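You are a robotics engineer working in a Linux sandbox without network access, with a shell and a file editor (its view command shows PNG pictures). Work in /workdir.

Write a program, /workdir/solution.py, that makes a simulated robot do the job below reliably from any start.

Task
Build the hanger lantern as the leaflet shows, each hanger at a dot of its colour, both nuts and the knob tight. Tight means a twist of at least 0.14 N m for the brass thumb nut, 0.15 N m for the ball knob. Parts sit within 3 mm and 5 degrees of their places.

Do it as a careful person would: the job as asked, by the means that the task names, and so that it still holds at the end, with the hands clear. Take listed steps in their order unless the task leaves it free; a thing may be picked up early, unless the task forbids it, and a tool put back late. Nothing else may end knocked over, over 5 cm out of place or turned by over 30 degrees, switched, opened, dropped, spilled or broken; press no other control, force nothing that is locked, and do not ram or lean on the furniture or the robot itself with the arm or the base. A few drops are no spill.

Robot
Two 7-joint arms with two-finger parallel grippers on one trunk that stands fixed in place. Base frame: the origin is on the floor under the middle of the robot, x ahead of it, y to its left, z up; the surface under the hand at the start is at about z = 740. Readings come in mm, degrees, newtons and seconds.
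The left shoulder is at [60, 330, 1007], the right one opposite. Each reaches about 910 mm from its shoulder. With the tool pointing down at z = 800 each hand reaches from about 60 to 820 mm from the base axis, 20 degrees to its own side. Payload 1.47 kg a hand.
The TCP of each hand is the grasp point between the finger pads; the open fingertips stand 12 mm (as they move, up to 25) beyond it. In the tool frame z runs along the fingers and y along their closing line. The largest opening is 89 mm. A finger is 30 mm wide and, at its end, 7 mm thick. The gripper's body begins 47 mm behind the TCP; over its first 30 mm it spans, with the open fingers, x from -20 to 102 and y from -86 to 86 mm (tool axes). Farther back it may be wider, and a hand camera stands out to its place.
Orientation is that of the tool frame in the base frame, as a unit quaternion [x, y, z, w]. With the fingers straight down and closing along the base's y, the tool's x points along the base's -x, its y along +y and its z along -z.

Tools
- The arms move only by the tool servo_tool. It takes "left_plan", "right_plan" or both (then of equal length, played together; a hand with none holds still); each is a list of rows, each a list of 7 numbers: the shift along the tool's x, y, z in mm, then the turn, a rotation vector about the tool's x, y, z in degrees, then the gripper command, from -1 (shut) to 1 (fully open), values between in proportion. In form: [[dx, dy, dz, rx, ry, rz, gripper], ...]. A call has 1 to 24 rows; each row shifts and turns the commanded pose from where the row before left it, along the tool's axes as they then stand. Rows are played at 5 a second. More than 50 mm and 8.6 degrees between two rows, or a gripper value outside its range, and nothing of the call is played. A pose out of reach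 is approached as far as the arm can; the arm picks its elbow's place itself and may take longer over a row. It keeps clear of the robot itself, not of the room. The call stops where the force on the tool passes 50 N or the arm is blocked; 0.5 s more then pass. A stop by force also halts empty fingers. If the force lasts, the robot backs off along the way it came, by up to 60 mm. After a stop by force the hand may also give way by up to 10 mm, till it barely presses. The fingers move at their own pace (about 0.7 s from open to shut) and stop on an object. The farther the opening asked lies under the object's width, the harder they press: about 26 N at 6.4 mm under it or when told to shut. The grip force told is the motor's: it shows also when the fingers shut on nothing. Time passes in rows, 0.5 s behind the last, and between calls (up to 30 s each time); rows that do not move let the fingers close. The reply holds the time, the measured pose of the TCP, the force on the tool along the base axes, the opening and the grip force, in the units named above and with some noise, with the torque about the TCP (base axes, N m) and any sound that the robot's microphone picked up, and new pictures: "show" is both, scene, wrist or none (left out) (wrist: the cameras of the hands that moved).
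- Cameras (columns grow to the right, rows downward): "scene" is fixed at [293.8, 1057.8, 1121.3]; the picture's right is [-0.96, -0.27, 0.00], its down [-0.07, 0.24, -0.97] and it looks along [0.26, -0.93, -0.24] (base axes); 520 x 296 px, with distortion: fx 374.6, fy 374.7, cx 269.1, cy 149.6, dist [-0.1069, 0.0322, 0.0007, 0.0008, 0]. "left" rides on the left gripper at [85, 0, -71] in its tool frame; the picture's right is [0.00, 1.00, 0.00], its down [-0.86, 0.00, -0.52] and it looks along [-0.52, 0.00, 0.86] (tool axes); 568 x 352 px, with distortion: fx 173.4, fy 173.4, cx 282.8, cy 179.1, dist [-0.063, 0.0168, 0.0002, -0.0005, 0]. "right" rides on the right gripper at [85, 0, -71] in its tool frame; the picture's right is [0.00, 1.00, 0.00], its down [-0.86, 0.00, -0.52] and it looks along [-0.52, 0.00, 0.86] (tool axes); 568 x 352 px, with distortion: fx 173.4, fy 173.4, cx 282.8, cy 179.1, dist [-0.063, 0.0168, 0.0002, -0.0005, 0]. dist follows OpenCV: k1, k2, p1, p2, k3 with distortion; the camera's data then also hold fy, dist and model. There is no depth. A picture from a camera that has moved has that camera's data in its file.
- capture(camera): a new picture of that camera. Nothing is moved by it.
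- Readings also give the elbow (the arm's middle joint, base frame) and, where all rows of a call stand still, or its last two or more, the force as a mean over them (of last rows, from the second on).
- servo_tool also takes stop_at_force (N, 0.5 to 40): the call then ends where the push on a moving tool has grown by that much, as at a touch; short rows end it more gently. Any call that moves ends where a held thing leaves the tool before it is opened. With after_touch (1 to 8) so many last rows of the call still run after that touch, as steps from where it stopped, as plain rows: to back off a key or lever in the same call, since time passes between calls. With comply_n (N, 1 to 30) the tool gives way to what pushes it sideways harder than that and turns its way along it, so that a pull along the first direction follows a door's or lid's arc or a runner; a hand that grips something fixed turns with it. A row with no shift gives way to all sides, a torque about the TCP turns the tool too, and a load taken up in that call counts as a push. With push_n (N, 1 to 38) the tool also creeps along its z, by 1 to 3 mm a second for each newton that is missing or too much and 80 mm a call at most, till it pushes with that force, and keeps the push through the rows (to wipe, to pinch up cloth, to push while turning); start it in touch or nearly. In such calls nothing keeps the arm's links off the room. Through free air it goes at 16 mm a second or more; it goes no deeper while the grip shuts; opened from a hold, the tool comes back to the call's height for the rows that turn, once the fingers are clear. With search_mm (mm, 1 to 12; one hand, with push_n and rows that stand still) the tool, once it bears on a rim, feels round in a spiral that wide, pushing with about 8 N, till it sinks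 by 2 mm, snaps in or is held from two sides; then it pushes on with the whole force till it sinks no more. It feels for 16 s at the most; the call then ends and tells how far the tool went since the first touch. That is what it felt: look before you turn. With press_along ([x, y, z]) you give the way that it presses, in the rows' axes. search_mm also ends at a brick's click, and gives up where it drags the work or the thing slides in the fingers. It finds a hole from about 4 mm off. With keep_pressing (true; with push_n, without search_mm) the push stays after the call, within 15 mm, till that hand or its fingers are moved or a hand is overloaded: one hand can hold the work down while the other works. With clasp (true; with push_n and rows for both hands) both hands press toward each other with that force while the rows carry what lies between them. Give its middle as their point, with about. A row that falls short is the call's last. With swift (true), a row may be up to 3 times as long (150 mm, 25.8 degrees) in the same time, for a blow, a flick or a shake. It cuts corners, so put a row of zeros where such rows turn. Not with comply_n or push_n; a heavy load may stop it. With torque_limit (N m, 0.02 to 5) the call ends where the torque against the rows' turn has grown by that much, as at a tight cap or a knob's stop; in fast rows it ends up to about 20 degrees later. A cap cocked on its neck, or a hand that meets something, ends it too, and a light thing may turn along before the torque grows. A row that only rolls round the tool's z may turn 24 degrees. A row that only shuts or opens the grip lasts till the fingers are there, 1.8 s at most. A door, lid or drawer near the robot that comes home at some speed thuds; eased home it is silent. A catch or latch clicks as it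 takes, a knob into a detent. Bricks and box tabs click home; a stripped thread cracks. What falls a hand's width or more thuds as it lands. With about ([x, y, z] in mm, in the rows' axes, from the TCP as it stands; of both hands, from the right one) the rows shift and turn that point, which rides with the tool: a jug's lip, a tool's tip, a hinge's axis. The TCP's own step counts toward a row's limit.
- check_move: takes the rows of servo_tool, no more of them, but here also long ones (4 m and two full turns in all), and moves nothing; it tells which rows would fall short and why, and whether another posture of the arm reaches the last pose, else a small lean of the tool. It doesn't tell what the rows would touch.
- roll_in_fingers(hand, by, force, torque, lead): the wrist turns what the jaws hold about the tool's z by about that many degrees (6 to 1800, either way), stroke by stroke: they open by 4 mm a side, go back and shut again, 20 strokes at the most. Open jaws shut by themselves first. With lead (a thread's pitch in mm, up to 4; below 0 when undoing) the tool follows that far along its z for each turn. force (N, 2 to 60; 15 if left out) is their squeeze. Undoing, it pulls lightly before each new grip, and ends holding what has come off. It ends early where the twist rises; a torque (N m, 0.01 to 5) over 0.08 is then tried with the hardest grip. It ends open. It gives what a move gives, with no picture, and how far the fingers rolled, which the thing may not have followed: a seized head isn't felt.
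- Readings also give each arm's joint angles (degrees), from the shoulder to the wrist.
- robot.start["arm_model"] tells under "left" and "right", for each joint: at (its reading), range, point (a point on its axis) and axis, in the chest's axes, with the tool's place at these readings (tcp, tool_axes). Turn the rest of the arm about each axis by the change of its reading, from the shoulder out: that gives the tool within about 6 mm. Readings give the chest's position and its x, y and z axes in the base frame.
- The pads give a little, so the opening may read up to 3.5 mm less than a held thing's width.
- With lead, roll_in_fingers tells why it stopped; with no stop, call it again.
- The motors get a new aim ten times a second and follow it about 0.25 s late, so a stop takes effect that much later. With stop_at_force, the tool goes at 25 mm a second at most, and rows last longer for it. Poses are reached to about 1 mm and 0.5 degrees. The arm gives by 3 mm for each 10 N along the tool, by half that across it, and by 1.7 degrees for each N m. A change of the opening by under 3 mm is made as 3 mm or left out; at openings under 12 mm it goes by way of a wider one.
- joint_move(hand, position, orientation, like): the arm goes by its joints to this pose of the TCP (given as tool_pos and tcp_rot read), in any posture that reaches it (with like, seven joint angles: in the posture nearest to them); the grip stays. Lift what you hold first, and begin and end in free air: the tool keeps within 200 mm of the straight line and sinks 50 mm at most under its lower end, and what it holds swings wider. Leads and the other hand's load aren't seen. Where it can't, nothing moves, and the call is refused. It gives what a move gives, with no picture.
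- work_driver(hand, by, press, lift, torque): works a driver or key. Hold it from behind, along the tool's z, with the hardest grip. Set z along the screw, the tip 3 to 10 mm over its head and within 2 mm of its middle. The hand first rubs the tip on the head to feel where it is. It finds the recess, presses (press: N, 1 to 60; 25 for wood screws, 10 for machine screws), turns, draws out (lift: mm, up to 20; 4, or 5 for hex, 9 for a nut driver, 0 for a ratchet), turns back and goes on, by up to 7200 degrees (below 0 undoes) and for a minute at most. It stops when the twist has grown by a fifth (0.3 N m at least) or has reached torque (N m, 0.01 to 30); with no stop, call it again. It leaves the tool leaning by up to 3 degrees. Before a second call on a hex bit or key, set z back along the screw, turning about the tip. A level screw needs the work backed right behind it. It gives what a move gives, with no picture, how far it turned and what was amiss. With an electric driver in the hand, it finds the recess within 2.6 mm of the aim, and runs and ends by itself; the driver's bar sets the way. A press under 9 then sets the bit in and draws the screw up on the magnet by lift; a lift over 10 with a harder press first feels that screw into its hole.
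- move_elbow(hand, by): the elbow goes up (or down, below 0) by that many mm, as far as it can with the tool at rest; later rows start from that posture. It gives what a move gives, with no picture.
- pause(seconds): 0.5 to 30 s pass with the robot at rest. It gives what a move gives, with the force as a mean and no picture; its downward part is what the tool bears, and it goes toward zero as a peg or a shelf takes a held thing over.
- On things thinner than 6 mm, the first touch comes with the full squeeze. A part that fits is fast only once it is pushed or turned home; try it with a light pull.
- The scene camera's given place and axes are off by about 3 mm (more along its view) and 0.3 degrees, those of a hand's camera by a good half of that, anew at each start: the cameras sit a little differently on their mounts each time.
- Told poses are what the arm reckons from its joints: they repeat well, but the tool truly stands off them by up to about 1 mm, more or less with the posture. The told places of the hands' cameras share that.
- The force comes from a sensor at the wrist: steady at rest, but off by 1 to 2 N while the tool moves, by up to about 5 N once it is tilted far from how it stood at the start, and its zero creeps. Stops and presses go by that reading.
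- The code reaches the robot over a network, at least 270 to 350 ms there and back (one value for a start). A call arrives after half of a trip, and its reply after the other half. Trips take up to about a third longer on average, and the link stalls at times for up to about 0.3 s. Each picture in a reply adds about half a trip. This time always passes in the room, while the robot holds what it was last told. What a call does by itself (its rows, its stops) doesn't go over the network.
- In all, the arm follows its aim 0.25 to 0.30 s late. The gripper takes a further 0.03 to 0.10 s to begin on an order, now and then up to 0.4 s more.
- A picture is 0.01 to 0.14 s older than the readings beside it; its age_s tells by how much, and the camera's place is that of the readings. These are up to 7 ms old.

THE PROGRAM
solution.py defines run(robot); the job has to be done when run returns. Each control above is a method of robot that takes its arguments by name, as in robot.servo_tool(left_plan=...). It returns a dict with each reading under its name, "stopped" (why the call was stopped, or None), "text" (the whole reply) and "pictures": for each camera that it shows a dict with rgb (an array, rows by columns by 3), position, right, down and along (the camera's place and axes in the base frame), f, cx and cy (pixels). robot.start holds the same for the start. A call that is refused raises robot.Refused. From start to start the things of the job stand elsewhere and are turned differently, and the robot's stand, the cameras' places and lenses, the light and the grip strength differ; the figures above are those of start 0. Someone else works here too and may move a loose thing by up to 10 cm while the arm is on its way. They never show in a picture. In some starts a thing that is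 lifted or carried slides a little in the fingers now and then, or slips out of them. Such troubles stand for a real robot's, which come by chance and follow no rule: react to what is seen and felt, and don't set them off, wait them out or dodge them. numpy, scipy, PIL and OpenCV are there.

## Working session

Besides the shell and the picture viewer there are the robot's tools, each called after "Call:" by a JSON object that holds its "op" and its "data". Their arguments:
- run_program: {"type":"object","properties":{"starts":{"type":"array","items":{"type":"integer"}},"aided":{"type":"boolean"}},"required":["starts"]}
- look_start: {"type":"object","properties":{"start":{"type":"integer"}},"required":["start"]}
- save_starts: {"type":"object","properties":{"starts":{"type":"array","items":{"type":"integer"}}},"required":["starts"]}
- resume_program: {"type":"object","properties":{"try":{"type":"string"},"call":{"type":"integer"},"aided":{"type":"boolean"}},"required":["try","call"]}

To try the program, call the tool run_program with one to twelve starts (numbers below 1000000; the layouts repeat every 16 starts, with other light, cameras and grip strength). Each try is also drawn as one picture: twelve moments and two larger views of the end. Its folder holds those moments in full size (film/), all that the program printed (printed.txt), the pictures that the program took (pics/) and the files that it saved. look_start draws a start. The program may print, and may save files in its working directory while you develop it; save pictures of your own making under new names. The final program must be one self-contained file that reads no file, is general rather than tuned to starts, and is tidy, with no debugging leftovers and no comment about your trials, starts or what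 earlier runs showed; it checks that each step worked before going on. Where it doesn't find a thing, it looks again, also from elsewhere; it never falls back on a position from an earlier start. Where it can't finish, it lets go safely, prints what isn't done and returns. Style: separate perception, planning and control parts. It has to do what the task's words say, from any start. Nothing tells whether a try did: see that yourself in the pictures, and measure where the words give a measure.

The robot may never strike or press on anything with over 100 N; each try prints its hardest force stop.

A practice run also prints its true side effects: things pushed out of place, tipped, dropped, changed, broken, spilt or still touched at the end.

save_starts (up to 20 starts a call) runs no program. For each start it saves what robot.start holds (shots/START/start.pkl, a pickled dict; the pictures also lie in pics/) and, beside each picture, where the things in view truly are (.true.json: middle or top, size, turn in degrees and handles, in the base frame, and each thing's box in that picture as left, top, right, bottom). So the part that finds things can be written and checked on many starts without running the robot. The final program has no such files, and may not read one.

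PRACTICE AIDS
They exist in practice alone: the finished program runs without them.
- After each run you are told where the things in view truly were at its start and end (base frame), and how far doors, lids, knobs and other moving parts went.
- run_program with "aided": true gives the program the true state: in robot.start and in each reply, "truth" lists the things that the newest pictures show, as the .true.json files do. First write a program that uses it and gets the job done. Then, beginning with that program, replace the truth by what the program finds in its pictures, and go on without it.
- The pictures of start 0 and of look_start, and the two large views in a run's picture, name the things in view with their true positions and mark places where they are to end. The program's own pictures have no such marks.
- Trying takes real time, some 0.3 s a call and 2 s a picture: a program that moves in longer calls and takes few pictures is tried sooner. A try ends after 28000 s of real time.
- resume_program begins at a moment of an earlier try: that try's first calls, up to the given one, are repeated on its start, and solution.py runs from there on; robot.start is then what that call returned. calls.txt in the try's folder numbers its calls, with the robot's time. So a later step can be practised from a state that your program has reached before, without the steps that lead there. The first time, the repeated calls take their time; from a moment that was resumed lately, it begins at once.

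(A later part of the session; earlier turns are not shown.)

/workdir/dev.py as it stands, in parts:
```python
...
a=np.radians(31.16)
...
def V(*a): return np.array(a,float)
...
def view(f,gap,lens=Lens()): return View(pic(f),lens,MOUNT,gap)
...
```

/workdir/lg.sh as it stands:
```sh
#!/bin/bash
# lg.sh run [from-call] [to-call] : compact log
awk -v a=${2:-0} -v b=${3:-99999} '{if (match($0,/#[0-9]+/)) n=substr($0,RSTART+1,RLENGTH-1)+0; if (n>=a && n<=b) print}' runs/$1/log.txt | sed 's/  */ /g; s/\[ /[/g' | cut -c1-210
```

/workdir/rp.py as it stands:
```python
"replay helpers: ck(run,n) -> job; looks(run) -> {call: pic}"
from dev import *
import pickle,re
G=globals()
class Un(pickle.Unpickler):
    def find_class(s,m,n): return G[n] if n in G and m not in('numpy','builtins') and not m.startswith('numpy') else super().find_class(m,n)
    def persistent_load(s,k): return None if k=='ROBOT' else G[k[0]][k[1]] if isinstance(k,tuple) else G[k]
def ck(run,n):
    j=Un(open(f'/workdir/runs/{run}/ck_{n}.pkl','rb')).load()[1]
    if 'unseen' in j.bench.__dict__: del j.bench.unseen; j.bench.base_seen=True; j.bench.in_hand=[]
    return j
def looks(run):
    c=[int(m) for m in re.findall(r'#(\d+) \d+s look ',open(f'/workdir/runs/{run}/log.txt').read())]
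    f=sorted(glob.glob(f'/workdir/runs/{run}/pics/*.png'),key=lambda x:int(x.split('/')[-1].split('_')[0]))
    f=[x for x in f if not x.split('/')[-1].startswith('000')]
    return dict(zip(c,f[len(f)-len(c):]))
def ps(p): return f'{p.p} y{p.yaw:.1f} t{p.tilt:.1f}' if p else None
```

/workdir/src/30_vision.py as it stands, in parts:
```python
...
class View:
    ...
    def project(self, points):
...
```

```bash
cd /workdir && ./lg.sh 027_start25 86 100 | grep -v "look\|SEARCH"; echo ......; ./lg.sh 027_start25 154 168| grep -v "look\|SEARCH"; echo ......; ./lg.sh 027_start25 277 300| grep -v "look\|SEARCH"
```

```text
 #86 187s jm l p[383. 157.1 821. ] e[0.1 -0.5 0.1] F[-0.3 -0.3 0.2] Tz0.00 gap35.6 q [32, -4, -4, 149, -1, 35, -1]
 measure bead [383.2 157.3 749.2] y-0.0 t0.0 d [0.3 -0.3 0.3] like 0.51
 truth wooden bead [383.0, 157.0, 757.0] -34.0 0 [749.0, 765.0]
 #88 189s play1 l p[383.2 157.3 821. ] e[0. -0. -0.2] F[-0.2 -0.1 0. ] Tz0.00 gap35.6
 #89 192s play10 l p[383.5 157.6 776.5] e[0.3 0.3 0.3] F[-0.3 -0.2 0.2] Tz0.00 gap35.6
 #90 193s play1 l p[383.4 157.5 776.4] e[0.2 0.2 0.2] F[-0.3 -0.1 0.1] Tz0.00 gap20.8
 #91 195s play4 l p[383.2 157.2 814.2] e[0. -0.1 0. ] F[-0.2 -0.2 0. ] Tz-0.01 gap20.8
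 hold [0.1 0. 27.2] d [0.2 0. -0. ] rot [0. -0.5 0. ] sup 0.46 world [383.4 157.3 787.4] y0.0 t0.8
 truth wooden bead [383.0, 157.0, 795.0] -34.0 0 [787.0, 803.0]
 - #92 195s bring
 PLAN left az-30 l0 c3 [32, 25, 0, 72, 0, 82, 2] 0.4s
 TEXT 93 stopped (left hand): the held thing left the tool; the commanded pose is now the measured one
 #94 200s play3 l p[471.7 89.1 928.9] e[-2.3 2.3 -6.3] F[-0.1 -0.4 0.3] Tz0.00 gap26.7
 #95 202s play5 l p[470.9 89.8 974.4] e[-2.5 2.6 -5.8] F[-0.2 -0.3 0.3] Tz-0.01 gap26.7
Trying again, as the bead slipped out of the fingers.
== #95 202s add bead
 #96 203s play1 l p[471. 89.8 974.5] e[-2.4 2.6 -5.7] F[-0.2 -0.3 0.3] Tz-0.01 gap36.0
 #97 205s jm l p[546. 266.4 982.5] e[0.9 1.3 0.6] F[0.4 -0.4 0.4] Tz0.00 gap36.0 q [15, 12, 0, 99, -16, 80, -3]
 #98 206s jm l p[615. 256. 851.6] e[0.6 0.2 -0.3] F[-0.2 -0.2 0.6] Tz-0.01 gap36.0 q [14, 32, 0, 92, -17, 68, -1]
 #100 209s jm l p[625.4 274.5 854.9] e[0.4 -0.2 0.1] F[0. -0.5 0.1] Tz-0.01 gap36.0 q [1, 33, -1, 89, 14, 68, 35]
......
 measure disc [458.6 452.4 757.4] y0.6 t0.2 d [-0. -0.2 -0.5] like 0.66
 truth slotted disc [459.0, 452.0, 790.0] -89.0 0 [757.0, 823.0]
 #155 314s play1 l p[458.8 452.8 858. ] e[-0.1 0.5 -0.3] F[-0.5 0. -0.1] Tz0.00 gap38.8
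 #156 318s play14 l p[458.7 452.4 793.3] e[-0. -0. -0.] F[-0.2 0.1 0. ] Tz0.00 gap38.8
 #157 319s play1 l p[458.5 452.3 793.3] e[-0.2 -0.1 -0. ] F[-0.7 -0.5 0.9] Tz0.02 gap23.9
 #158 321s play4 l p[458.1 452.8 831.5] e[-0.6 0.4 0.2] F[-0.6 -0.1 -1.4] Tz0.00 gap23.9
 hold [0. 0. 36.1] d [-0.2 0. 0.2] rot [-0.1 -0. -0. ] sup 0.54 world [458.2 452.6 795.6] y0.6 t0.1
 truth slotted disc [458.0, 452.0, 828.0] -89.0 0 [795.0, 861.0]
 - #159 321s bring
 PLAN left az15 l0 c3 [36, 6, 0, 97, 0, 77, 51] 0.2s
 TEXT 160 stopped (left hand): the held thing left the tool; the commanded pose is now the measured one
 #161 326s play3 l p[508.1 324.4 916.1] e[-2.1 12.4 -6.5] F[-0.5 -0.1 -0.1] Tz0.00 gap30.1
 #162 328s play7 l p[507. 324.1 981. ] e[-1.9 12.1 -6.6] F[-0.4 -0.1 0.1] Tz-0.01 gap30.1
Trying again, as the disc slipped out of the fingers.
== #162 328s add disc
 #163 329s play1 l p[507.1 324. 980.8] e[-1.8 12. -6.8] F[-0.4 -0.2 0. ] Tz0.00 gap38.8
 #164 332s jm l p[542.1 302.4 908. ] e[-0.5 0.4 0.3] F[-0.5 -0.1 -0.1] Tz-0.01 gap38.8 q [4, 19, 1, 101, -2, 77, 14]
 #166 336s jm l p[547.9 353.6 900.1] e[0.1 -0.3 -0.4] F[-0.2 0. -0.1] Tz0.01 gap38.8 q [-10, 19, -1, 103, 18, 75, 108]
 0.58 [485.5 400.5 757.8] y1.8 t0.2
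 #168 341s jm l p[522.5 441.9 902.3] e[0.1 -0.5 -0.4] F[-0.4 -0.1 -0.2] Tz0.02 gap38.8 q [-19, 19, -1, 102, 14, 78, 100]
......
 measure nut [476.3 230.7 749.3] y0.0 t0.0 d [-0.2 0. -0.1] like 0.54
 truth brass thumb nut [476.0, 230.0, 755.0] -156.0 0 [749.0, 761.0]
 #278 583s play1 l p[477.5 230.2 820.6] e[1.2 -0.5 -0.7] F[-0.2 -0.2 -0.2] Tz0.00 gap34.7
 #279 586s play10 l p[476.9 230.7 775.7] e[0.6 0. -0.6] F[-0.4 -0.2 0.2] Tz0.00 gap34.7
 #280 587s play1 l p[476.8 230.7 775.6] e[0.5 0. -0.7] F[-0.4 -0.1 0.3] Tz0.00 gap19.5
 #281 589s play4 l p[476.7 230.1 813.9] e[0.4 -0.6 -0.4] F[-0.3 0. -0.4] Tz0.00 gap19.5
 hold [-0.7 0. 26.4] d [-0.2 0. 0.1] rot [0. 0.2 -0. ] sup 0.43 world [476.3 230.4 787.5] y-0.1 t0.1
 truth brass thumb nut [476.0, 230.0, 793.0] -156.0 0 [787.0, 799.0]
 - #282 589s bring
 PLAN left az-45 l-0 c3 [24, 16, 0, 85, 0, 79, -20] 1.0s
 TEXT 283 heard: thud stopped (left hand): the held thing left the tool; the commanded pose is now the measured one
 #284 594s play3 l p[462.2 233. 978.7] e[-1.5 0.4 -5.1] F[-0.2 -0.2 -0.2] Tz-0.01 gap26.0
 #285 596s play5 l p[461.6 233.4 1024.2] e[-0.9 0.4 -4.6] F[-0.1 -0.2 -0.2] Tz0.00 gap26.0
Trying again, as the nut slipped out of the fingers.
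== #285 596s add nut
 #286 598s play1 l p[461.6 233.4 1023.8] e[-0.9 0.4 -5. ] F[0. -0.1 -0.2] Tz0.00 gap34.7
 #287 600s jm l p[461.2 243. 854.5] e[0.2 0.4 0.6] F[-0.2 -0.2 -0.3] Tz-0.01 gap34.7 q [8, 9, 2, 124, 6, 63, -3]
 #289 603s jm l p[463.3 236.1 854.6] e[-0.5 -0.1 0.2] F[-0.3 -0.3 0. ] Tz-0.01 gap34.7 q [12, 3, 8, 133, -20, 51, -57]
 0.48 [472.2 269.6 748.7] y0.0 t0.0
 #291 606s jm l p[471.6 273.2 854.5] e[-0.6 0. -0. ] F[-0.1 -0.2 0.2] Tz-0.01 gap34.7 q [9, 2, 6, 134, -21, 50, -61]
 #293 608s jm l p[469.8 279.3 853.9] e[0.3 -0.3 -0.1] F[0.1 -0.2 -0.3] Tz-0.01 gap34.7 q [5, 10, 0, 123, 5, 63, -7]
 0.53 [472.2 269.4 749.2] y0.0 t0.0
 PLAN left az-15 l0 c9 [8, 4, 0, 139, 0, 37, -7] 2.9s
 - #294 608s take nut
 #295 614s jm l p[471.9 269. 821.3] e[-0.3 -0.4 0.1] F[-0.1 -0.1 -0.1] Tz0.00 gap34.7 q [7, 4, 1, 139, 0, 37, -6]
 measure nut [472.5 269.8 749.2] y0.0 t0.0 d [0.3 0.4 -0. ] like 0.46
 truth brass thumb nut [472.0, 269.0, 755.0] 130.0 180 [749.0, 761.0]
 #297 615s play1 l p[472.1 269.2 821.4] e[-0.4 -0.5 0.2] F[-0.1 -0.1 -0.1] Tz0.00 gap34.7
 #298 618s play10 l p[472.3 269.9 776.6] e[-0.2 0.2 0.4] F[-0.2 -0.2 -0.1] Tz-0.01 gap34.7
 #299 619s play1 l p[472.1 269.8 776.8] e[-0.4 0.1 0.6] F[-0.3 0. 0.2] Tz-0.01 gap19.5
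 #300 621s play4 l p[472.4 269.9 814.6] e[-0.1 0.2 0.4] F[-0.2 -0.1 -0.1] Tz-0.01 gap19.5
```

```bash
cd /workdir && ./lg.sh 027_start17 515 540 | grep -v "look"; ls runs/027_start17 runs/027_start17/film
```

```text
 #515 1054s play4 r p[519.5 2.8 1035.6] e[0.3 -0.4 -0.4] F[0.3 -0.2 0.8] Tz0.01 gap74.1
 lantern [519. 3.3 749.2] y2.3 t0.1 top [518.9 3.7 989.2] play [0.2 0.7] -0.4 sup 0.21 0.52
 PLAN right az90 l20 c11 [-27, -24, 0, 127, 17, 88, -119] 0.9s
 - #516 1054s take teal hanger
 #517 1059s play1 r p[519.5 2.8 1036.1] e[0.3 -0.4 0.1] F[0.5 -0.2 0.9] Tz0.01 gap30.8
 #518 1060s jm r p[519.6 2.9 1075.3] e[0.1 0.1 -0.3] F[0.5 -0.1 0.9] Tz0.01 gap30.8 q [41, 19, -6, 75, 2, 86, -4]
 #519 1063s jm r p[369. -410.3 1049.1] e[-0.1 0. 0.1] F[0.9 0.5 1.4] Tz0.06 gap30.8 q [-26, -24, -1, 127, 17, 88, -119]
 measure teal hanger [362.8 -385.3 752.2] y-0.0 t1.3 d [0.1 0.9 -0.8] like 0.48
 truth teal hanger [404.0, -385.0, 877.0] 0.0 1 [751.0, 1003.0]
 #521 1065s play1 r p[369.6 -411.1 1047.7] e[0.3 0.3 -0.4] F[1. 0.6 1.2] Tz0.06 gap30.8
 #522 1067s play9 r p[368.5 -397.3 1010.6] e[-0. 0.3 0. ] F[0.8 0.5 1.2] Tz0.06 gap30.8
 #523 1069s play1 r p[368.2 -397.4 1010.7] e[-0.3 0.2 0.1] F[-0.6 0.6 1.5] Tz0.08 gap16.0
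 #524 1070s play4 r p[368.4 -397.9 1048.9] e[-0.2 -0.3 0.4] F[1. 0.6 1.1] Tz0.06 gap15.2
 SLID
 hold [-121. -0.1 236.7] d [-43.2 -0.1 -10.2] rot [1.5 -10.8 -3. ] sup 0.36 world [363.2 -430.8 784.6] y3.0 t10.7
 - #525 1070s bring
 - #525 1070s put_back
 #525 1070s play0 r p[368.4 -397.9 1048.9] e[-0.2 -0.3 0.4] F[1. 0.6 1.1] Tz0.06 gap15.2
 TEXT 526 heard: thud stopped in row 1 (right hand): the held thing left the tool; the commanded pose is now the measured one
 #527 1074s play3 r p[370.5 -397.9 1048.5] e[0.1 -0.1 -0.1] F[1.1 0.6 1.2] Tz0.07 gap20.1
 #528 1076s play4 r p[370.9 -412.2 1085.9] e[-0.2 -0.5 -0.2] F[0.9 0.4 1.1] Tz0.06 gap20.1
Trying again, as the teal hanger slipped out of the fingers.
== #528 1076s add teal hanger
 - #528 1076s turn_lantern 0 5
 PLAN right az90 l20 c11 [-35, -21, 0, 124, 16, 89, -127] 0.9s
 - #528 1076s take teal hanger
 #529 1078s play1 r p[370.8 -411.9 1085.8] e[-0.3 -0.2 -0.3] F[0.8 0.5 1.2] Tz0.06 gap30.8
 #530 1079s jm r p[362.8 -454.8 1049.2] e[-0.4 -0.4 -0.4] F[1. 0.6 1.1] Tz0.07 gap30.8 q [-37, -21, 2, 124, 17, 89, -127]
 measure teal hanger None d None like 0.00
Trying again, as the teal hanger is no longer where it was.
== #531 1079s add teal hanger
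 - #531 1079s turn_lantern 0 5
 PLAN right az90 l20 c11 [-35, -21, 0, 124, 16, 89, -127] 0.8s
 - #531 1079s take teal hanger
 #532 1082s play1 r p[363.1 -454.7 1049.6] e[-0.1 -0.3 0. ] F[1. 0.6 1.3] Tz0.06 gap30.8
 measure teal hanger None d None like 0.00
Trying again, as the teal hanger is no longer where it was.
== #533 1082s add teal hanger
 - #533 1082s turn_lantern 0 5
 PLAN right az90 l20 c11 [-35, -21, 0, 124, 16, 89, -127] 0.8s
 - #533 1082s take teal hanger
 #534 1084s play1 r p[363.1 -454.7 1049.6] e[-0.1 -0.3 0. ] F[1.1 0.7 1.4] Tz0.07 gap30.8
 measure teal hanger None d None like 0.00
 #536 1086s play1 r p[363.1 -454.8 1049.6] e[-0.1 -0.4 0. ] F[1.1 0.7 1.3] Tz0.07 gap0.0
 #537 1090s jm r p[384.9 -272.4 1131.8] e[-0.1 0.3 -0.2] F[0.9 0. 1.1] Tz0.02 gap0.0 q [10, -36, 0, 124, 0, 82, 0]
Stopped, as the teal hanger is no longer where it was. Not done: 1 x teal hanger not fitted, 1 x lid not fitted, 1 x knob not fitted.
END #537 1090s real 2143
runs/027_start17:
calls.txt
ck_0.pkl
ck_102.pkl
ck_125.pkl
ck_148.pkl
ck_180.pkl
ck_228.pkl
ck_256.pkl
ck_26.pkl
ck_301.pkl
ck_331.pkl
ck_360.pkl
ck_389.pkl
ck_417.pkl
ck_450.pkl
ck_479.pkl
ck_508.pkl
ck_51.pkl
ck_528.pkl
ck_531.pkl
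ck_533.pkl
ck_78.pkl
film
film.png
log.txt
pics
printed.txt
solution.py

runs/027_start17/film:
00_0s.png
01_51s.png
02_95s.png
03_135s.png
04_193s.png
05_280s.png
06_349s.png
07_481s.png
08_669s.png
09_827s.png
10_968s.png
11_1090s.png
```

View /workdir/runs/027_start17/film.png

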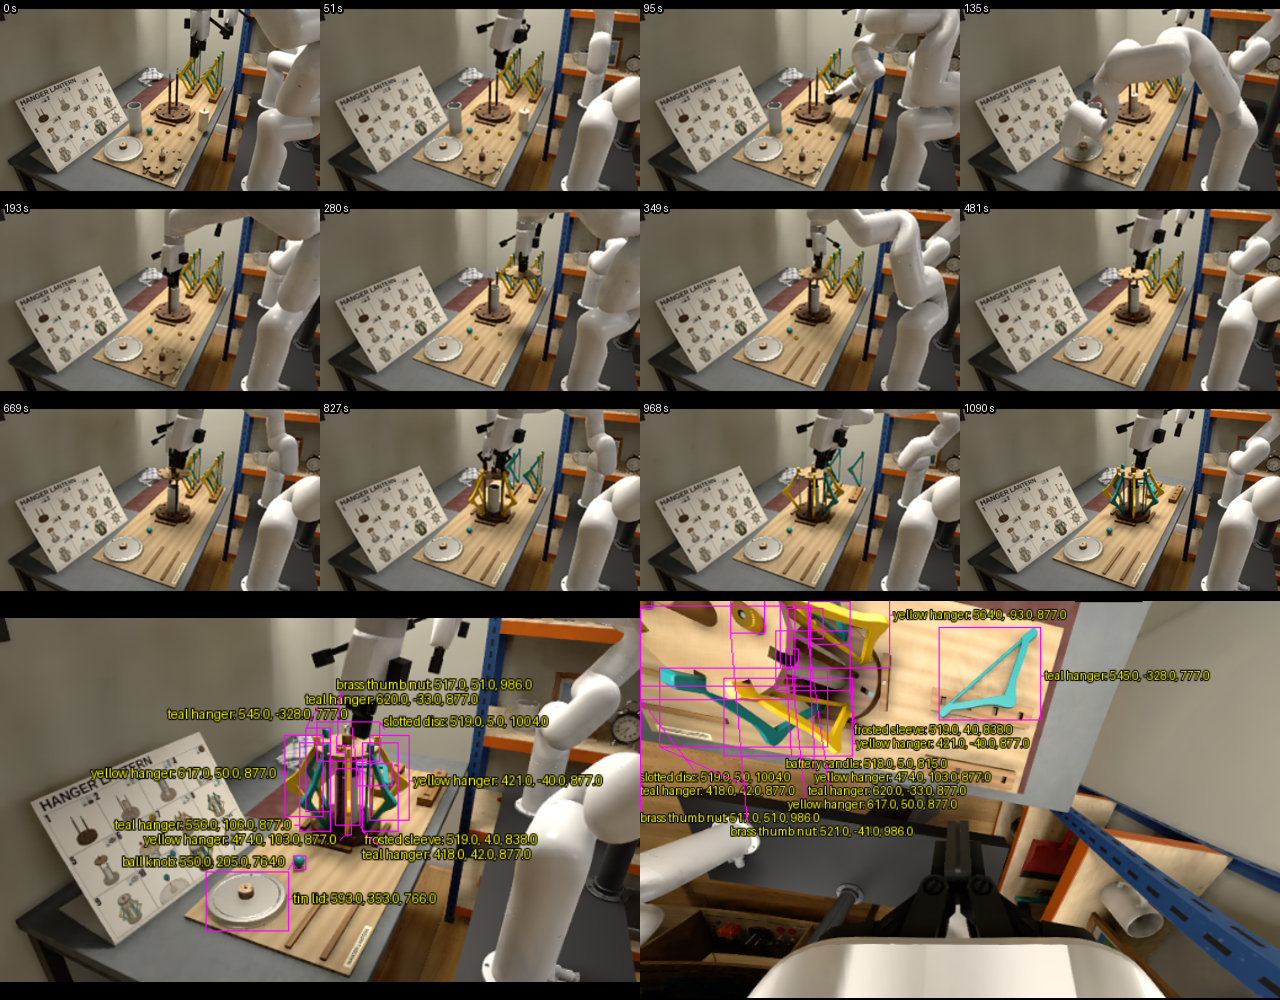

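```bash
cd /workdir && grep -c . runs/027_start17/calls.txt; sed -n 522,530p runs/027_start17/calls.txt | cut -c1-300; grep -h "SLID" -A1 runs/0{23,27}_start*/log.txt | cut -c1-150 | head -20; ./lg.sh 027_start25 300 345 | grep -v "look\|lantern\|play[0-9]* " | head -70
```

```text
537
522 1067.4 s servo_tool
523 1068.6 s servo_tool
524 1070.3 s servo_tool
525 1070.6 s capture
526 1072.5 s servo_tool
527 1073.9 s servo_tool
528 1075.6 s servo_tool
529 1077.8 s servo_tool
530 1079.1 s joint_move
     SLID
     hold [-109.1   -0.4   40.2] d [ 0.1  0.3 -3.5] rot [ 3.9 -2.  -0.8] sup 0.58 world [512.4   4.5 780.2] y79.0 t1.9
--
     SLID
     hold [-59.7   0.2  66.9] d [-13.    0.2   9.6] rot [-0.1 -0.  -0.1] sup 0.71 world [427.4 223.  770.3] y-0.2 t0.2
--
     SLID
     hold [-121.    -0.1  236.7] d [-43.2  -0.1 -10.2] rot [  1.5 -10.8  -3. ] sup 0.36 world [ 363.2 -430.8  784.6] y3.0 t10.7
--
     SLID
     hold [-19.9   0.   35.5] d [-6.8  0.   6.1] rot [-0.  -3.7 -0. ] sup 0.68 world [607.6  77.6 779.1] y0.2 t3.6
 hold [0.5 0. 27.6] d [0.1 0. -0. ] rot [-0. 0.2 -0. ] sup 0.33 world [472.9 269.9 787.7] y0.2 t0.0
 truth brass thumb nut [472.0, 270.0, 793.0] 130.0 180 [787.0, 799.0]
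 - #301 621s bring
 PLAN left az-45 l-0 c3 [24, 16, 0, 85, 0, 79, -20] 0.9s
 #302 625s jm l p[440.1 343.3 935. ] e[0.1 0.3 0.4] F[-0.1 -0.1 -0.1] Tz0.00 gap19.5 q [-3, -15, 1, 138, 0, 57, -17]
 #303 627s jm l p[566.5 101.9 1038.5] e[-0.6 -0.2 0.5] F[-0.1 -0.1 -0.7] Tz-0.01 gap19.5 q [22, 16, 2, 85, -1, 79, -20]
 hold [2.6 -0.1 27.9] d [2.2 -0.1 0.2] rot [0. 0.3 -0. ] sup 0.33 world [568.6 100.1 1011.1] y-29.4 t0.1
 truth brass thumb nut [567.0, 101.0, 1014.0] 103.0 180 [1008.0, 1020.0]
 hold [2.5 -0. 27.9] d [2.2 -0. 0.3] rot [0. 0.3 -0. ] sup 0.29 world [567. 102. 996.7] y-29.4 t0.1
 truth brass thumb nut [565.0, 103.0, 1000.0] 103.0 180 [994.0, 1006.0]
 - #306 629s lower
 #308 633s TOUCH8 l p[561.4 100. 1021.6] e[-0.6 -0. -0. ] F[-0.4 -0.1 0.3] Tz-0.01 gap19.5
 HEIGHT 13.6
 hold [1.1 -0. 29.9] d [-1.4 0. -0.2] rot [-0. 0.1 0. ] sup 0.29 world [562. 99.4 994.2] y-29.4 t0.2
 truth brass thumb nut [561.0, 100.0, 999.0] 103.0 180 [993.0, 1005.0]
 #312 638s TOUCH7 l p[565.6 102.5 1021.6] e[-0.7 0.2 -0. ] F[-0.3 -0.1 0.2] Tz0.00 gap19.5
 HEIGHT 11.6
 hold [1. -0. 30.] d [-0.1 0. -0.1] rot [-0. 0.2 0. ] sup 0.30 world [566.3 102. 996.1] y-29.5 t0.1
 truth brass thumb nut [566.0, 102.0, 1001.0] 103.0 180 [995.0, 1007.0]
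 #316 643s TOUCH7 l p[565.2 103.1 1021.6] e[-0.3 -0.2 0.1] F[-0.3 0.1 0.5] Tz0.00 gap19.5
 HEIGHT 11.5
 hold [1. -0. 30.] d [0. 0. -0.1] rot [-0. 0.2 0. ] sup 0.30 world [565.5 102.7 996. ] y-29.5 t0.1
 truth brass thumb nut [565.0, 103.0, 1001.0] 103.0 180 [995.0, 1007.0]
 #320 649s TOUCH8 l p[566.9 100.8 1020.2] e[-0.5 -0.2 0. ] F[-0.2 -0.2 -0.1] Tz0.00 gap19.5
 HEIGHT 10.1
 hold [1.9 -0. 28.8] d [0.9 -0. 0.1] rot [0. 0.1 -0. ] sup 0.30 world [568.5 99.7 997.6] y-29.5 t0.2
 truth brass thumb nut [567.0, 100.0, 1002.0] 103.0 180 [996.0, 1008.0]
 #324 654s TOUCH8 l p[565.2 101.4 1021.7] e[0.1 -0.3 -0. ] F[-0.2 -0.2 0.3] Tz-0.01 gap19.5
 HEIGHT 12.9
 hold [0.9 -0.1 30.2] d [-1. -0. -0.1] rot [0. 0.1 -0. ] sup 0.30 world [565. 101.3 994.5] y-29.5 t0.3
 truth brass thumb nut [565.0, 101.0, 1000.0] 103.0 180 [994.0, 1006.0]
 #328 659s TOUCH8 l p[567.4 102.8 1021.5] e[-0.2 -0.1 -0.1] F[-0.2 0. 0.3] Tz0.00 gap19.5
 HEIGHT 11.3
 hold [0.9 -0.1 30. ] d [0. -0. -0.1] rot [0. 0.2 0. ] sup 0.29 world [567.9 102.6 995.7] y-29.5 t0.2
 truth brass thumb nut [567.0, 103.0, 1001.0] 103.0 180 [995.0, 1007.0]
 #332 664s TOUCH8 l p[564.9 103.6 1021.3] e[0.2 -0.3 0. ] F[-0.4 -0.1 0.7] Tz-0.01 gap19.5
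 HEIGHT 11.4
 hold [1. -0.1 30. ] d [0. -0. -0.1] rot [0. 0.2 0. ] sup 0.28 world [564.9 103.2 996. ] y-29.5 t0.3
 truth brass thumb nut [564.0, 103.0, 1001.0] 103.0 180 [995.0, 1007.0]
 #336 670s TOUCH7 l p[568.1 99.5 1021.5] e[-0.6 0.1 0. ] F[-0.3 0. 0.5] Tz-0.01 gap19.5
 HEIGHT 11.4
 hold [1. -0.1 30. ] d [0. 0. -0.] rot [-0. 0.1 0. ] sup 0.32 world [568.4 99. 995.8] y-29.5 t0.4
 truth brass thumb nut [568.0, 99.0, 1001.0] 103.0 180 [995.0, 1007.0]
 #340 675s TOUCH8 l p[564. 101.9 1021.4] e[-0.1 0.2 0.1] F[-0.3 0. 0.3] Tz-0.01 gap19.5
 HEIGHT 11.4
 hold [1. -0.1 30. ] d [-0. -0. -0.1] rot [0. 0.1 -0. ] sup 0.28 world [564. 101.8 995.9] y-29.5 t0.2
 truth brass thumb nut [563.0, 102.0, 1001.0] 103.0 179 [995.0, 1007.0]
 #344 680s TOUCH7 l p[568.6 101.1 1020.9] e[-0.6 -0.5 0.1] F[-0.8 0. -0.3] Tz0.00 gap19.5
 HEIGHT 10.8
```

```bash
cd /workdir && ./lg.sh 027_start25 345 420 | grep -v "look\|lantern\|play[0-9]* \|jm " | grep -v "^ *hold\|truth" | head -60; ./lg.sh 027_start25 392 405 | grep "hold\|truth\|measure"; ./lg.sh 027_start25 420 492 | grep "TOUCH\|stroke\|TEXT" | sed 's/e\[.*Tz/Tz/' | awk '{printf "%s; ", $0} END {print ""}' | cut -c1-2500
```

```text
 #348 686s TOUCH8 l p[566.1 104.5 1021.6] e[-0.4 -0. -0. ] F[-0.4 0.1 0.5] Tz-0.01 gap19.5
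 HEIGHT 12.1
 #352 691s TOUCH8 l p[566.5 99.7 1021.4] e[-0.2 0.5 -0.1] F[-0.2 0.2 0.6] Tz0.00 gap19.5
 HEIGHT 11.3
 - #354 692s put_back
 #359 704s TOUCH23 l p[472. 269.7 779.5] e[-0.3 0.1 0.1] F[-0.3 0.2 0.3] Tz-0.01 gap19.5
 HEIGHT 0.4
Trying again, as the nut does not go into its seat.
== #361 708s add nut
 SEARCH brass 2 [472.5 269.8 748.6] 30 0.2s 
 0.53 [471.5 270. 748.7] y-0.0 t0.0
 PLAN left az-15 l0 c9 [8, 4, 0, 139, 0, 37, -7] 2.8s
 - #366 714s take nut
 measure nut [471.4 270.1 748.7] y-0.0 t0.0 d [-0.1 0.1 0. ] like 0.46
 - #373 728s bring
 PLAN left az-45 l-0 c3 [24, 16, 0, 85, 0, 79, -20] 1.1s
 - #378 738s lower
 #380 743s TOUCH7 l p[563.7 98.3 1018.2] e[0. 0.2 0. ] F[-0.1 0.1 0.5] Tz0.00 gap19.5
 HEIGHT 10.8
 HEIGHT nan
 #388 754s TOUCH7 l p[566. 103.3 1018.2] e[0.6 0.2 -0.1] F[-0.4 0.1 0.3] Tz-0.01 gap19.5
 HEIGHT 11.3
 HEIGHT nan
 #396 766s TOUCH7 l p[566.1 101.3 1009.5] e[0.2 0.3 -0.1] F[1.1 0.6 -0.1] Tz-0.01 gap19.5
 HEIGHT 2.5
 - #400 772s confirm nut 7
 measure nut None d None like 0.06
 measure nut [566.2 102.2 986.4] y-29.3 t0.1 d [-0.6 0.4 -0.9] like 0.14
== #405 778s tighten nut
 TEAM left az75 l0 240 c7 hold az-44 l45 c7 2.3s
 stroke False -120 Tz0.00 grip 28.2
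 stroke False -120 Tz0.00 grip 27.8
 hold [0.6 -0. 26.8] d [0.2 0. -0. ] rot [0. 0. 0.] sup 0.29 world [567.5 101. 995.5] y-29.8 t0.1
 truth brass thumb nut [567.0, 101.0, 1001.0] 103.0 179 [994.0, 1007.0]
 measure nut None d None like 0.06
 truth brass thumb nut [566.0, 102.0, 986.0] 6.0 180 [980.0, 992.0]
 measure nut [566.2 102.2 986.4] y-29.3 t0.1 d [-0.6 0.4 -0.9] like 0.14
 truth brass thumb nut [566.0, 102.0, 986.0] 6.0 180 [980.0, 992.0]
 stroke False -120 Tz0.00 grip 27.9;  stroke False -120 Tz-0.01 grip 28.1;  stroke False -120 Tz0.01 grip 28.0;  stroke False -120 Tz0.00 grip 27.8;  stroke False -120 Tz0.00 grip 28.4;  stroke False -120 Tz-0.01 grip 27.4;  #432 860s TOUCH7 r p[507.8 114.4 804.4] Tz-0.06 gap0.0;  stroke False 120 Tz-0.01 grip 28.0;  stroke False 120 Tz0.01 grip 28.3;  stroke False 120 Tz-0.01 grip 27.6;  stroke False 120 Tz-0.01 grip 27.5;  stroke False 120 Tz-0.01 grip 27.8;  stroke False 120 Tz-0.01 grip 28.2;  stroke False 120 Tz-0.02 grip 28.1;  stroke False 120 Tz-0.01 grip 28.0;  stroke False 120 Tz-0.01 grip 28.0;  stroke False 120 Tz-0.01 grip 28.0;  stroke False 120 Tz-0.01 grip 28.1;  stroke False 120 Tz0.00 grip 28.0;  stroke False 120 Tz-0.01 grip 27.9;  stroke False 120 Tz-0.01 grip 27.8;  stroke False 120 Tz-0.01 grip 27.8;  stroke False 120 Tz-0.01 grip 27.9;  stroke False 120 Tz-0.01 grip 28.0;  stroke False 120 Tz-0.01 grip 28.0;  stroke False 120 Tz-0.01 grip 28.3;  stroke False 120 Tz-0.01 grip 27.5;  stroke False 120 Tz0.01 grip 28.1;  stroke False 120 Tz0.00 grip 28.1;  stroke False 120 Tz-0.02 grip 27.4;  stroke False 120 Tz0.01 grip 27.7;  stroke False 120 Tz0.00 grip 27.8; 
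```

```bash
cd /workdir && ./lg.sh 027_start29 204 270 | grep -v "look" | sed 's/F\[.*Tz/Tz/' | awk 'NR<14 || NR>66' | cut -c1-260
```

```text
 lantern [666.8 104.3 749.4] y-0.0 t0.1 top [667.2 104.4 989.4] play [0.4 -0.6] -0.2 sup 0.52 0.52
 measure nut [666.8 58.6 987.1] y-30.0 t0.1 d [-0.4 0.2 -0.3] like 0.52
 truth brass thumb nut [667.0, 59.0, 992.0] -142.0 0 [986.0, 998.0]
== #204 411s tighten nut
 #205 413s play1 l p[668. 68.2 1058.6] e[0.5 0.2 -0.1] Tz0.00 gap0.0
 #206 416s jm l p[384.8 273. 1131.4] e[-0.1 0.3 -0.5] Tz0.02 gap0.0 q [9, -36, 0, 124, 0, 81, 0]
 TEAM left az15 l4 120 c10 hold az-0 l45 c8 2.7s
 #207 420s jm r p[385. -273.3 1172.7] e[0.1 -0. 0.2] Tz0.00 gap0.0 q [9, -33, 0, 116, 0, 88, 0]
 #208 423s jm r p[541.5 104.5 894.4] e[0. 0.1 -0.9] Tz0.04 gap0.0 q [48, 25, 1, 106, -68, 36, 102]
 #209 424s jm r p[541.3 104.8 856. ] e[-0.2 0.4 0.7] Tz-0.01 gap0.0 q [49, 29, -1, 106, -72, 33, 108]
 #210 428s play13 r p[584.4 104. 813.1] e[0.6 -0.4 0.3] Tz0.01 gap0.0
 #211 430s play1 l p[385. 272.5 1131.9] e[0.1 -0.2 0. ] Tz-0.01 gap26.0
 #212 432s jm l p[600.5 86. 1110.2] e[-0.4 -0.4 -0.1] Tz0.00 gap26.0 q [25, 24, 1, 62, -3, 91, 40]
 #250 590s play18 l p[667.1 58.3 1008.4] e[-0.3 -0. 0.3] Tz0.03 gap19.6
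 #251 594s play15 l p[668.3 59.1 1008.3] e[0.7 0.7 0.5] Tz0.02 gap19.6
 stroke False 120 Tz0.02 grip 27.5
 #252 600s play18 l p[667.5 58.4 1008.8] e[0.1 0.1 0.7] Tz0.02 gap19.6
 TEXT 253 stopped in row 11 (left hand): the torque grew by the amount asked; the commanded pose is now the measured one
 #253 603s TOUCH15 l p[667.6 58.9 1008.6] e[0. 0. 0.] Tz-0.10 gap19.6
 #254 604s play1 l p[667.2 58.8 1008.9] e[-0.4 -0.1 0.3] Tz0.00 gap25.5
 stroke True 75 Tz0.00 grip 0.0
 #255 608s play12 l p[667.7 58.5 1007.6] e[0.3 0.2 -0.4] Tz0.04 gap20.0
 TEXT 256 stopped in row 3 (left hand): the torque grew by the amount asked; the commanded pose is now the measured one
 #256 609s TOUCH15 l p[667.3 58.6 1007.6] e[0. 0. 0.] Tz-0.11 gap19.6
 #257 611s play1 l p[667.6 58.6 1007.5] e[0.3 0. -0.1] Tz0.02 gap25.5
 stroke True 11 Tz0.02 grip 0.0
 #258 613s play5 l p[667.4 58.5 1008.1] e[0.1 0.2 0.1] Tz0.02 gap20.0
 #259 617s play15 l p[668.1 58.7 1007.9] e[0.5 0.2 0.2] Tz0.08 gap20.0
 stroke False 120 Tz0.08 grip 28.0
 #260 622s play18 l p[667.5 58.6 1008. ] e[0.1 0.3 0. ] Tz0.05 gap20.0
 #261 626s play15 l p[668.2 58.4 1008. ] e[0.7 -0. 0.3] Tz0.07 gap20.0
 stroke False 120 Tz0.07 grip 27.4
 #262 627s play1 l p[667.7 58.3 1007.2] e[0.2 -0.1 -0.5] Tz0.00 gap26.0
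 TEXT 263 left hand out of reach, approached as far as the arm can: row 4 (row 4: the arm is stretched; short by 4.0 mm and 0.0 degrees)
 #264 630s play1 l p[667.3 60.5 1040.4] e[-0.7 -0.5 -0.6] Tz0.02 gap0.0
 #265 633s jm l p[384.1 272.1 1131.9] e[-0.8 -0.6 0. ] Tz0.02 gap0.0 q [10, -36, 0, 124, 0, 81, 0]
 #266 636s play8 r p[541.2 103.6 843.6] e[-0.2 -0.8 -11.6] Tz-0.02 gap0.0
 #267 638s jm r p[541.4 103.6 883.4] e[0.2 -0. -0.2] Tz-0.02 gap0.0 q [48, 26, 0, 106, -68, 35, 103]
 #268 641s jm r p[384.5 -273. 1172.4] e[-0.6 -0.3 0.5] Tz-0.03 gap0.0 q [10, -33, 0, 116, 0, 88, 0]
 #269 642s jm r p[384.8 -272.8 1132.3] e[-0.3 -0.1 0.4] Tz-0.02 gap0.0 q [10, -36, 0, 124, 0, 82, 0]
Trying again, as the left arm did not get through (out of reach).
== #269 642s tighten nut
 TEAM left az-30 l4 96 c12 hold az0 l45 c8 3.5s
 #270 648s jm r p[384.6 -272.7 1172.4] e[-0.2 0.1 0.1] Tz-0.01 gap0.0 q [10, -33, 0, 116, 0, 88, 0]
```

```bash
cd /workdir && cat > t27.py <<'EOF'
from rp import *
run='027_start25';L=looks(run);job=ck(run,285)
print([k for k in L if 270<k<310 or 360<k<380])
it=[]
for n,gap,p in ((277,34.7,(476.3,230.7,749.3)),(296,34.7,(472.5,269.8,749.2)),(282,19.5,(476.3,230.4,787.5)),(301,19.5,(472.9,269.9,787.7)),(273,34.7,(476.3,230.7,749.3)),(275,34.7,(476.3,230.7,749.3)),(292,34.7,(472.5,269.8,749.2)),(294,34.7,(472.5,269.8,749.2))):
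    if n not in L: n=min(L,key=lambda k:abs(k-n));print('use',n)
    v=view(L[n],gap,job.left.lens)
    c=v.project(V(*p)+6*Z).round().astype(int)
    im=v.rgb[c[1]-22:c[1]+22,c[0]-22:c[0]+22,::-1]
    it.append(cv2.resize(np.clip(im*1.3,0,255).astype(np.uint8),None,fx=8,fy=8,interpolation=cv2.INTER_CUBIC))
cv2.imwrite('v/a.png',np.vstack([np.hstack(it[:4]),np.hstack(it[4:])]))
EOF
python t27.py; ./lg.sh 027_start25 378 402 | grep -v "look\|lantern" | cut -c1-130
```

```text
[273, 275, 277, 282, 288, 290, 292, 294, 296, 301, 304, 306, 364, 366, 368, 373, 376, 378]
 hold [0. -0. 27.5] d [0.1 -0. -0. ] rot [-0. 0.2 0. ] sup 0.30 world [566.8 101.4 996.7] y-29.3 t0.3
 truth brass thumb nut [567.0, 101.0, 1003.0] 103.0 179 [997.0, 1009.0]
 - #378 738s lower
 #379 741s play2 l p[563.6 97.9 1022.9] e[-0.1 -0.2 0.1] F[-0.3 0.1 -0.2] Tz-0.01 gap19.5
 #380 743s TOUCH7 l p[563.7 98.3 1018.2] e[0. 0.2 0. ] F[-0.1 0.1 0.5] Tz0.00 gap19.5
 HEIGHT 10.8
 #381 744s play1 l p[563.6 98.2 1022.2] e[-0.1 0.1 -0.6] F[-0.4 0. -0.4] Tz-0.01 gap19.5
 hold [0.4 -0. 26.9] d [0.4 -0. -0. ] rot [0. 0.1 0. ] sup 0.32 world [564.1 98. 995.6] y-29.3 t0.2
 truth brass thumb nut [563.0, 98.0, 1001.0] 103.0 179 [995.0, 1007.0]
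 #383 746s play2 l p[567.1 101.4 1022.7] e[0.1 -0.4 0.3] F[-0.3 -0.1 -0.3] Tz0.00 gap19.5
 #384 749s play8 l p[566.9 101.7 1008.1] e[0. -0.1 -0.3] F[0.3 0. -0.5] Tz-0.01 gap19.5
 HEIGHT nan
 #385 750s play3 l p[566.9 101.7 1022.5] e[-0.1 -0.1 0.1] F[-0.2 0.3 -0.2] Tz-0.01 gap19.5
 hold [0.5 -0. 26.9] d [0.5 -0. -0. ] rot [0. 0.2 0. ] sup 0.32 world [566.9 101.8 995.7] y-29.3 t0.1
 truth brass thumb nut [567.0, 102.0, 1001.0] 103.0 179 [995.0, 1007.0]
 #387 752s play1 l p[565.6 103.3 1022. ] e[0.1 0.2 -0.3] F[-0.3 0.2 -0.2] Tz-0.01 gap19.5
 #388 754s TOUCH7 l p[566. 103.3 1018.2] e[0.6 0.2 -0.1] F[-0.4 0.1 0.3] Tz-0.01 gap19.5
 HEIGHT 11.3
 #389 755s play1 l p[565.6 103.1 1022.3] e[0.1 -0. 0. ] F[-0.1 0.2 -0.5] Tz-0.01 gap19.5
 hold [0.6 -0. 26.8] d [0.2 -0. -0. ] rot [0. 0.1 -0. ] sup 0.31 world [566. 103.1 995.8] y-29.3 t0.0
 truth brass thumb nut [566.0, 103.0, 1001.0] 103.0 179 [995.0, 1007.0]
 #391 757s play1 l p[567.1 101.2 1022.1] e[-0.5 0.1 0. ] F[-0.4 0.1 -0.3] Tz-0.01 gap19.5
 #392 760s play7 l p[566.9 101.2 1007.3] e[-0.8 0.1 -0.7] F[-0.2 0.2 -0.4] Tz0.00 gap19.5
 HEIGHT nan
 #393 761s play3 l p[567. 101.3 1022. ] e[-0.6 0.2 -0.1] F[-0.3 0.3 -0.3] Tz-0.01 gap19.5
 hold [0.6 -0. 26.8] d [0.2 0. -0. ] rot [0. 0. 0.] sup 0.29 world [567.5 101. 995.5] y-29.8 t0.1
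 truth brass thumb nut [567.0, 101.0, 1001.0] 103.0 179 [994.0, 1007.0]
 #395 763s play1 l p[566.1 100.7 1022.7] e[0.2 -0.3 0.3] F[-0.3 0.2 -0.3] Tz-0.01 gap19.5
 #396 766s TOUCH7 l p[566.1 101.3 1009.5] e[0.2 0.3 -0.1] F[1.1 0.6 -0.1] Tz-0.01 gap19.5
 HEIGHT 2.5
 #397 767s play1 l p[566. 101.3 1009.6] e[0.1 0.3 0.7] F[2.1 1. -0.3] Tz-0.01 gap19.5
 #398 769s play4 l p[566. 101.5 1008.8] e[0.1 0.5 0.2] F[2.4 0.7 -0.6] Tz-0.02 gap19.5
 #399 770s play3 l p[565.8 101.5 1008.8] e[-0.1 0.5 0.2] F[-0.1 0.2 -0.1] Tz-0.01 gap25.7
 #400 772s play5 l p[565.8 101.2 1054. ] e[-0.4 0.4 0.4] F[-0.4 0.1 -0.3] Tz-0.01 gap25.7
 - #400 772s confirm nut 7
 measure nut None d None like 0.06
 truth brass thumb nut [566.0, 102.0, 986.0] 6.0 180 [980.0, 992.0]
 #402 775s jm l p[560.3 88.7 1118.4] e[-0.1 0.3 0.9] F[-0.2 0.2 -0.2] Tz-0.03 gap25.7 q [32, 15, 1, 75, -16, 88, -106]
```

View /workdir/v/a.png

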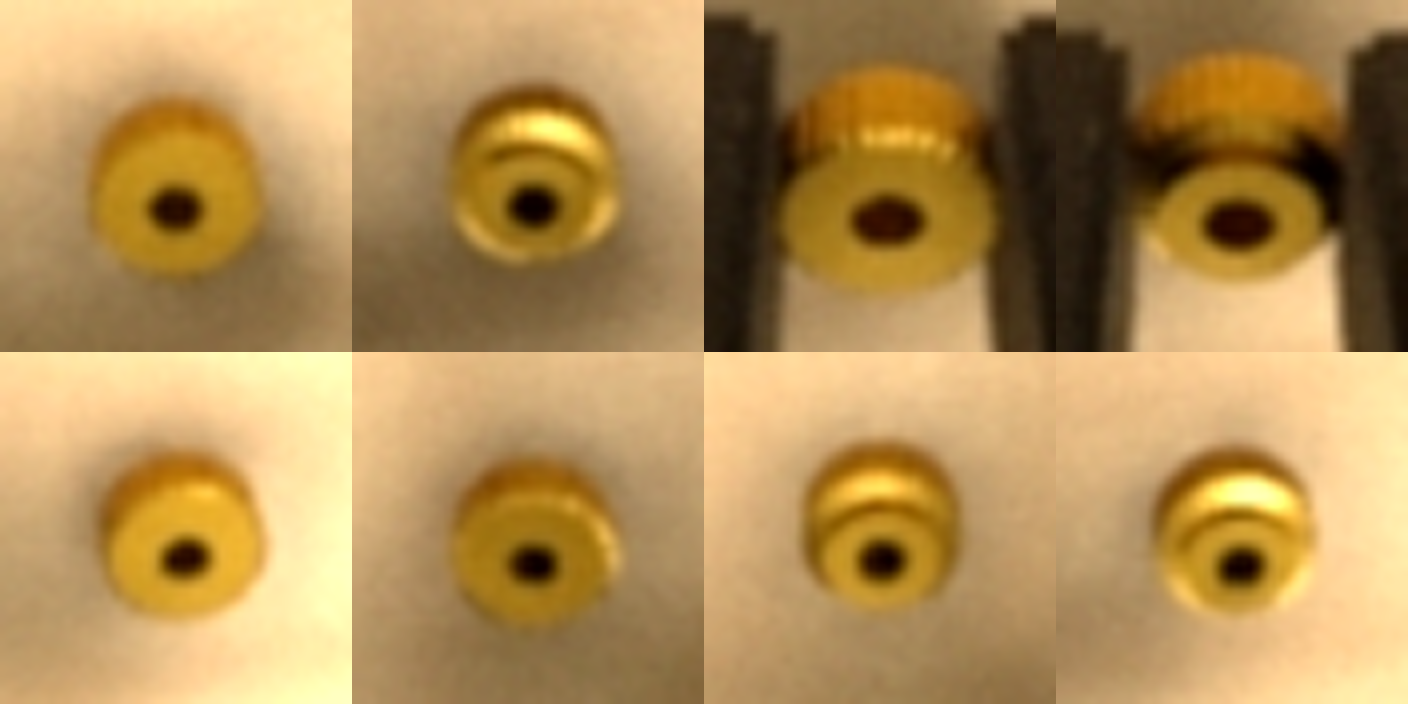

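```bash
cd /workdir
grep -l "hold \[-19.9" runs/*/log.txt; cat > t27.py <<'EOF'
from rp import *
run='027_start17';L=looks(run)
ims=[cv2.imread(L[n]) for n in (520,525,531)]+[cv2.imread(L[499 if 499 in L else 496])]
cv2.imwrite('v/a.png',cv2.resize(np.vstack([np.hstack(ims[:2]),np.hstack(ims[2:])]),None,fx=1.3,fy=1.3))
print([k for k in L if k>490])
EOF
python t27.py; ./lg.sh 027_start25 96 125 | grep -v "look\|play\|jm" | head -24
```

```text
runs/027_start22/log.txt
[491, 496, 499, 501, 503, 508, 511, 516, 520, 525, 531, 533, 535]
 SEARCH wood 2 [630.9 273.6 748.6] 30 0.5s 
 0.48 [631.1 273.5 749.1] y0.0 t0.0
 PLAN left az0 l-0 c8 [6, 29, 0, 102, 0, 49, 6] 1.0s
 - #101 209s take bead
 measure bead [631.3 273.7 749.7] y0.0 t0.0 d [0.2 0.2 0.5] like 0.57
 truth wooden bead [631.0, 273.0, 757.0] 99.0 0 [749.0, 765.0]
 hold [0.4 -0. 26.8] d [0.6 -0. 0. ] rot [-0. -0.3 -0. ] sup 0.56 world [631.5 273.8 787.9] y0.1 t0.2
 truth wooden bead [631.0, 274.0, 795.0] 99.0 0 [787.0, 803.0]
 - #108 220s bring
 PLAN left az-30 l0 c3 [32, 25, 0, 72, 0, 82, 2] 0.4s
 hold [0.4 -0.1 26.8] d [0.6 -0.1 0. ] rot [0. -0.3 0. ] sup 0.53 world [567.3 10. 1008.5] y-30.1 t0.3
 truth wooden bead [566.0, 10.0, 1015.0] 69.0 0 [1007.0, 1023.0]
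 hold [0.3 -0.1 26.8] d [0.6 -0.1 0. ] rot [0. -0.3 0. ] sup 0.50 world [567.2 10. 995.5] y-30.1 t0.2
 truth wooden bead [566.0, 10.0, 1002.0] 69.0 0 [994.0, 1010.0]
 - #113 228s lower
 #115 236s TOUCH24 l p[567.2 9.5 982.6] e[0.3 -0.3 -0.1] F[-0.7 -0.1 0.8] Tz0.00 gap20.8
 HEIGHT 1.2
 - #117 239s confirm bead 0
 measure bead [566.6 10.1 954.9] y-30.4 t0.2 d [-0.6 0.5 0.3] like 0.27
 truth wooden bead [567.0, 9.0, 963.0] 69.0 0 [955.0, 971.0]
== #118 239s add bead
 SEARCH wood 1 [397.7 205.6 748.6] 130 2.3s 
 0.44 [427.1 114.7 764.7] y-144.3 t90.0
```

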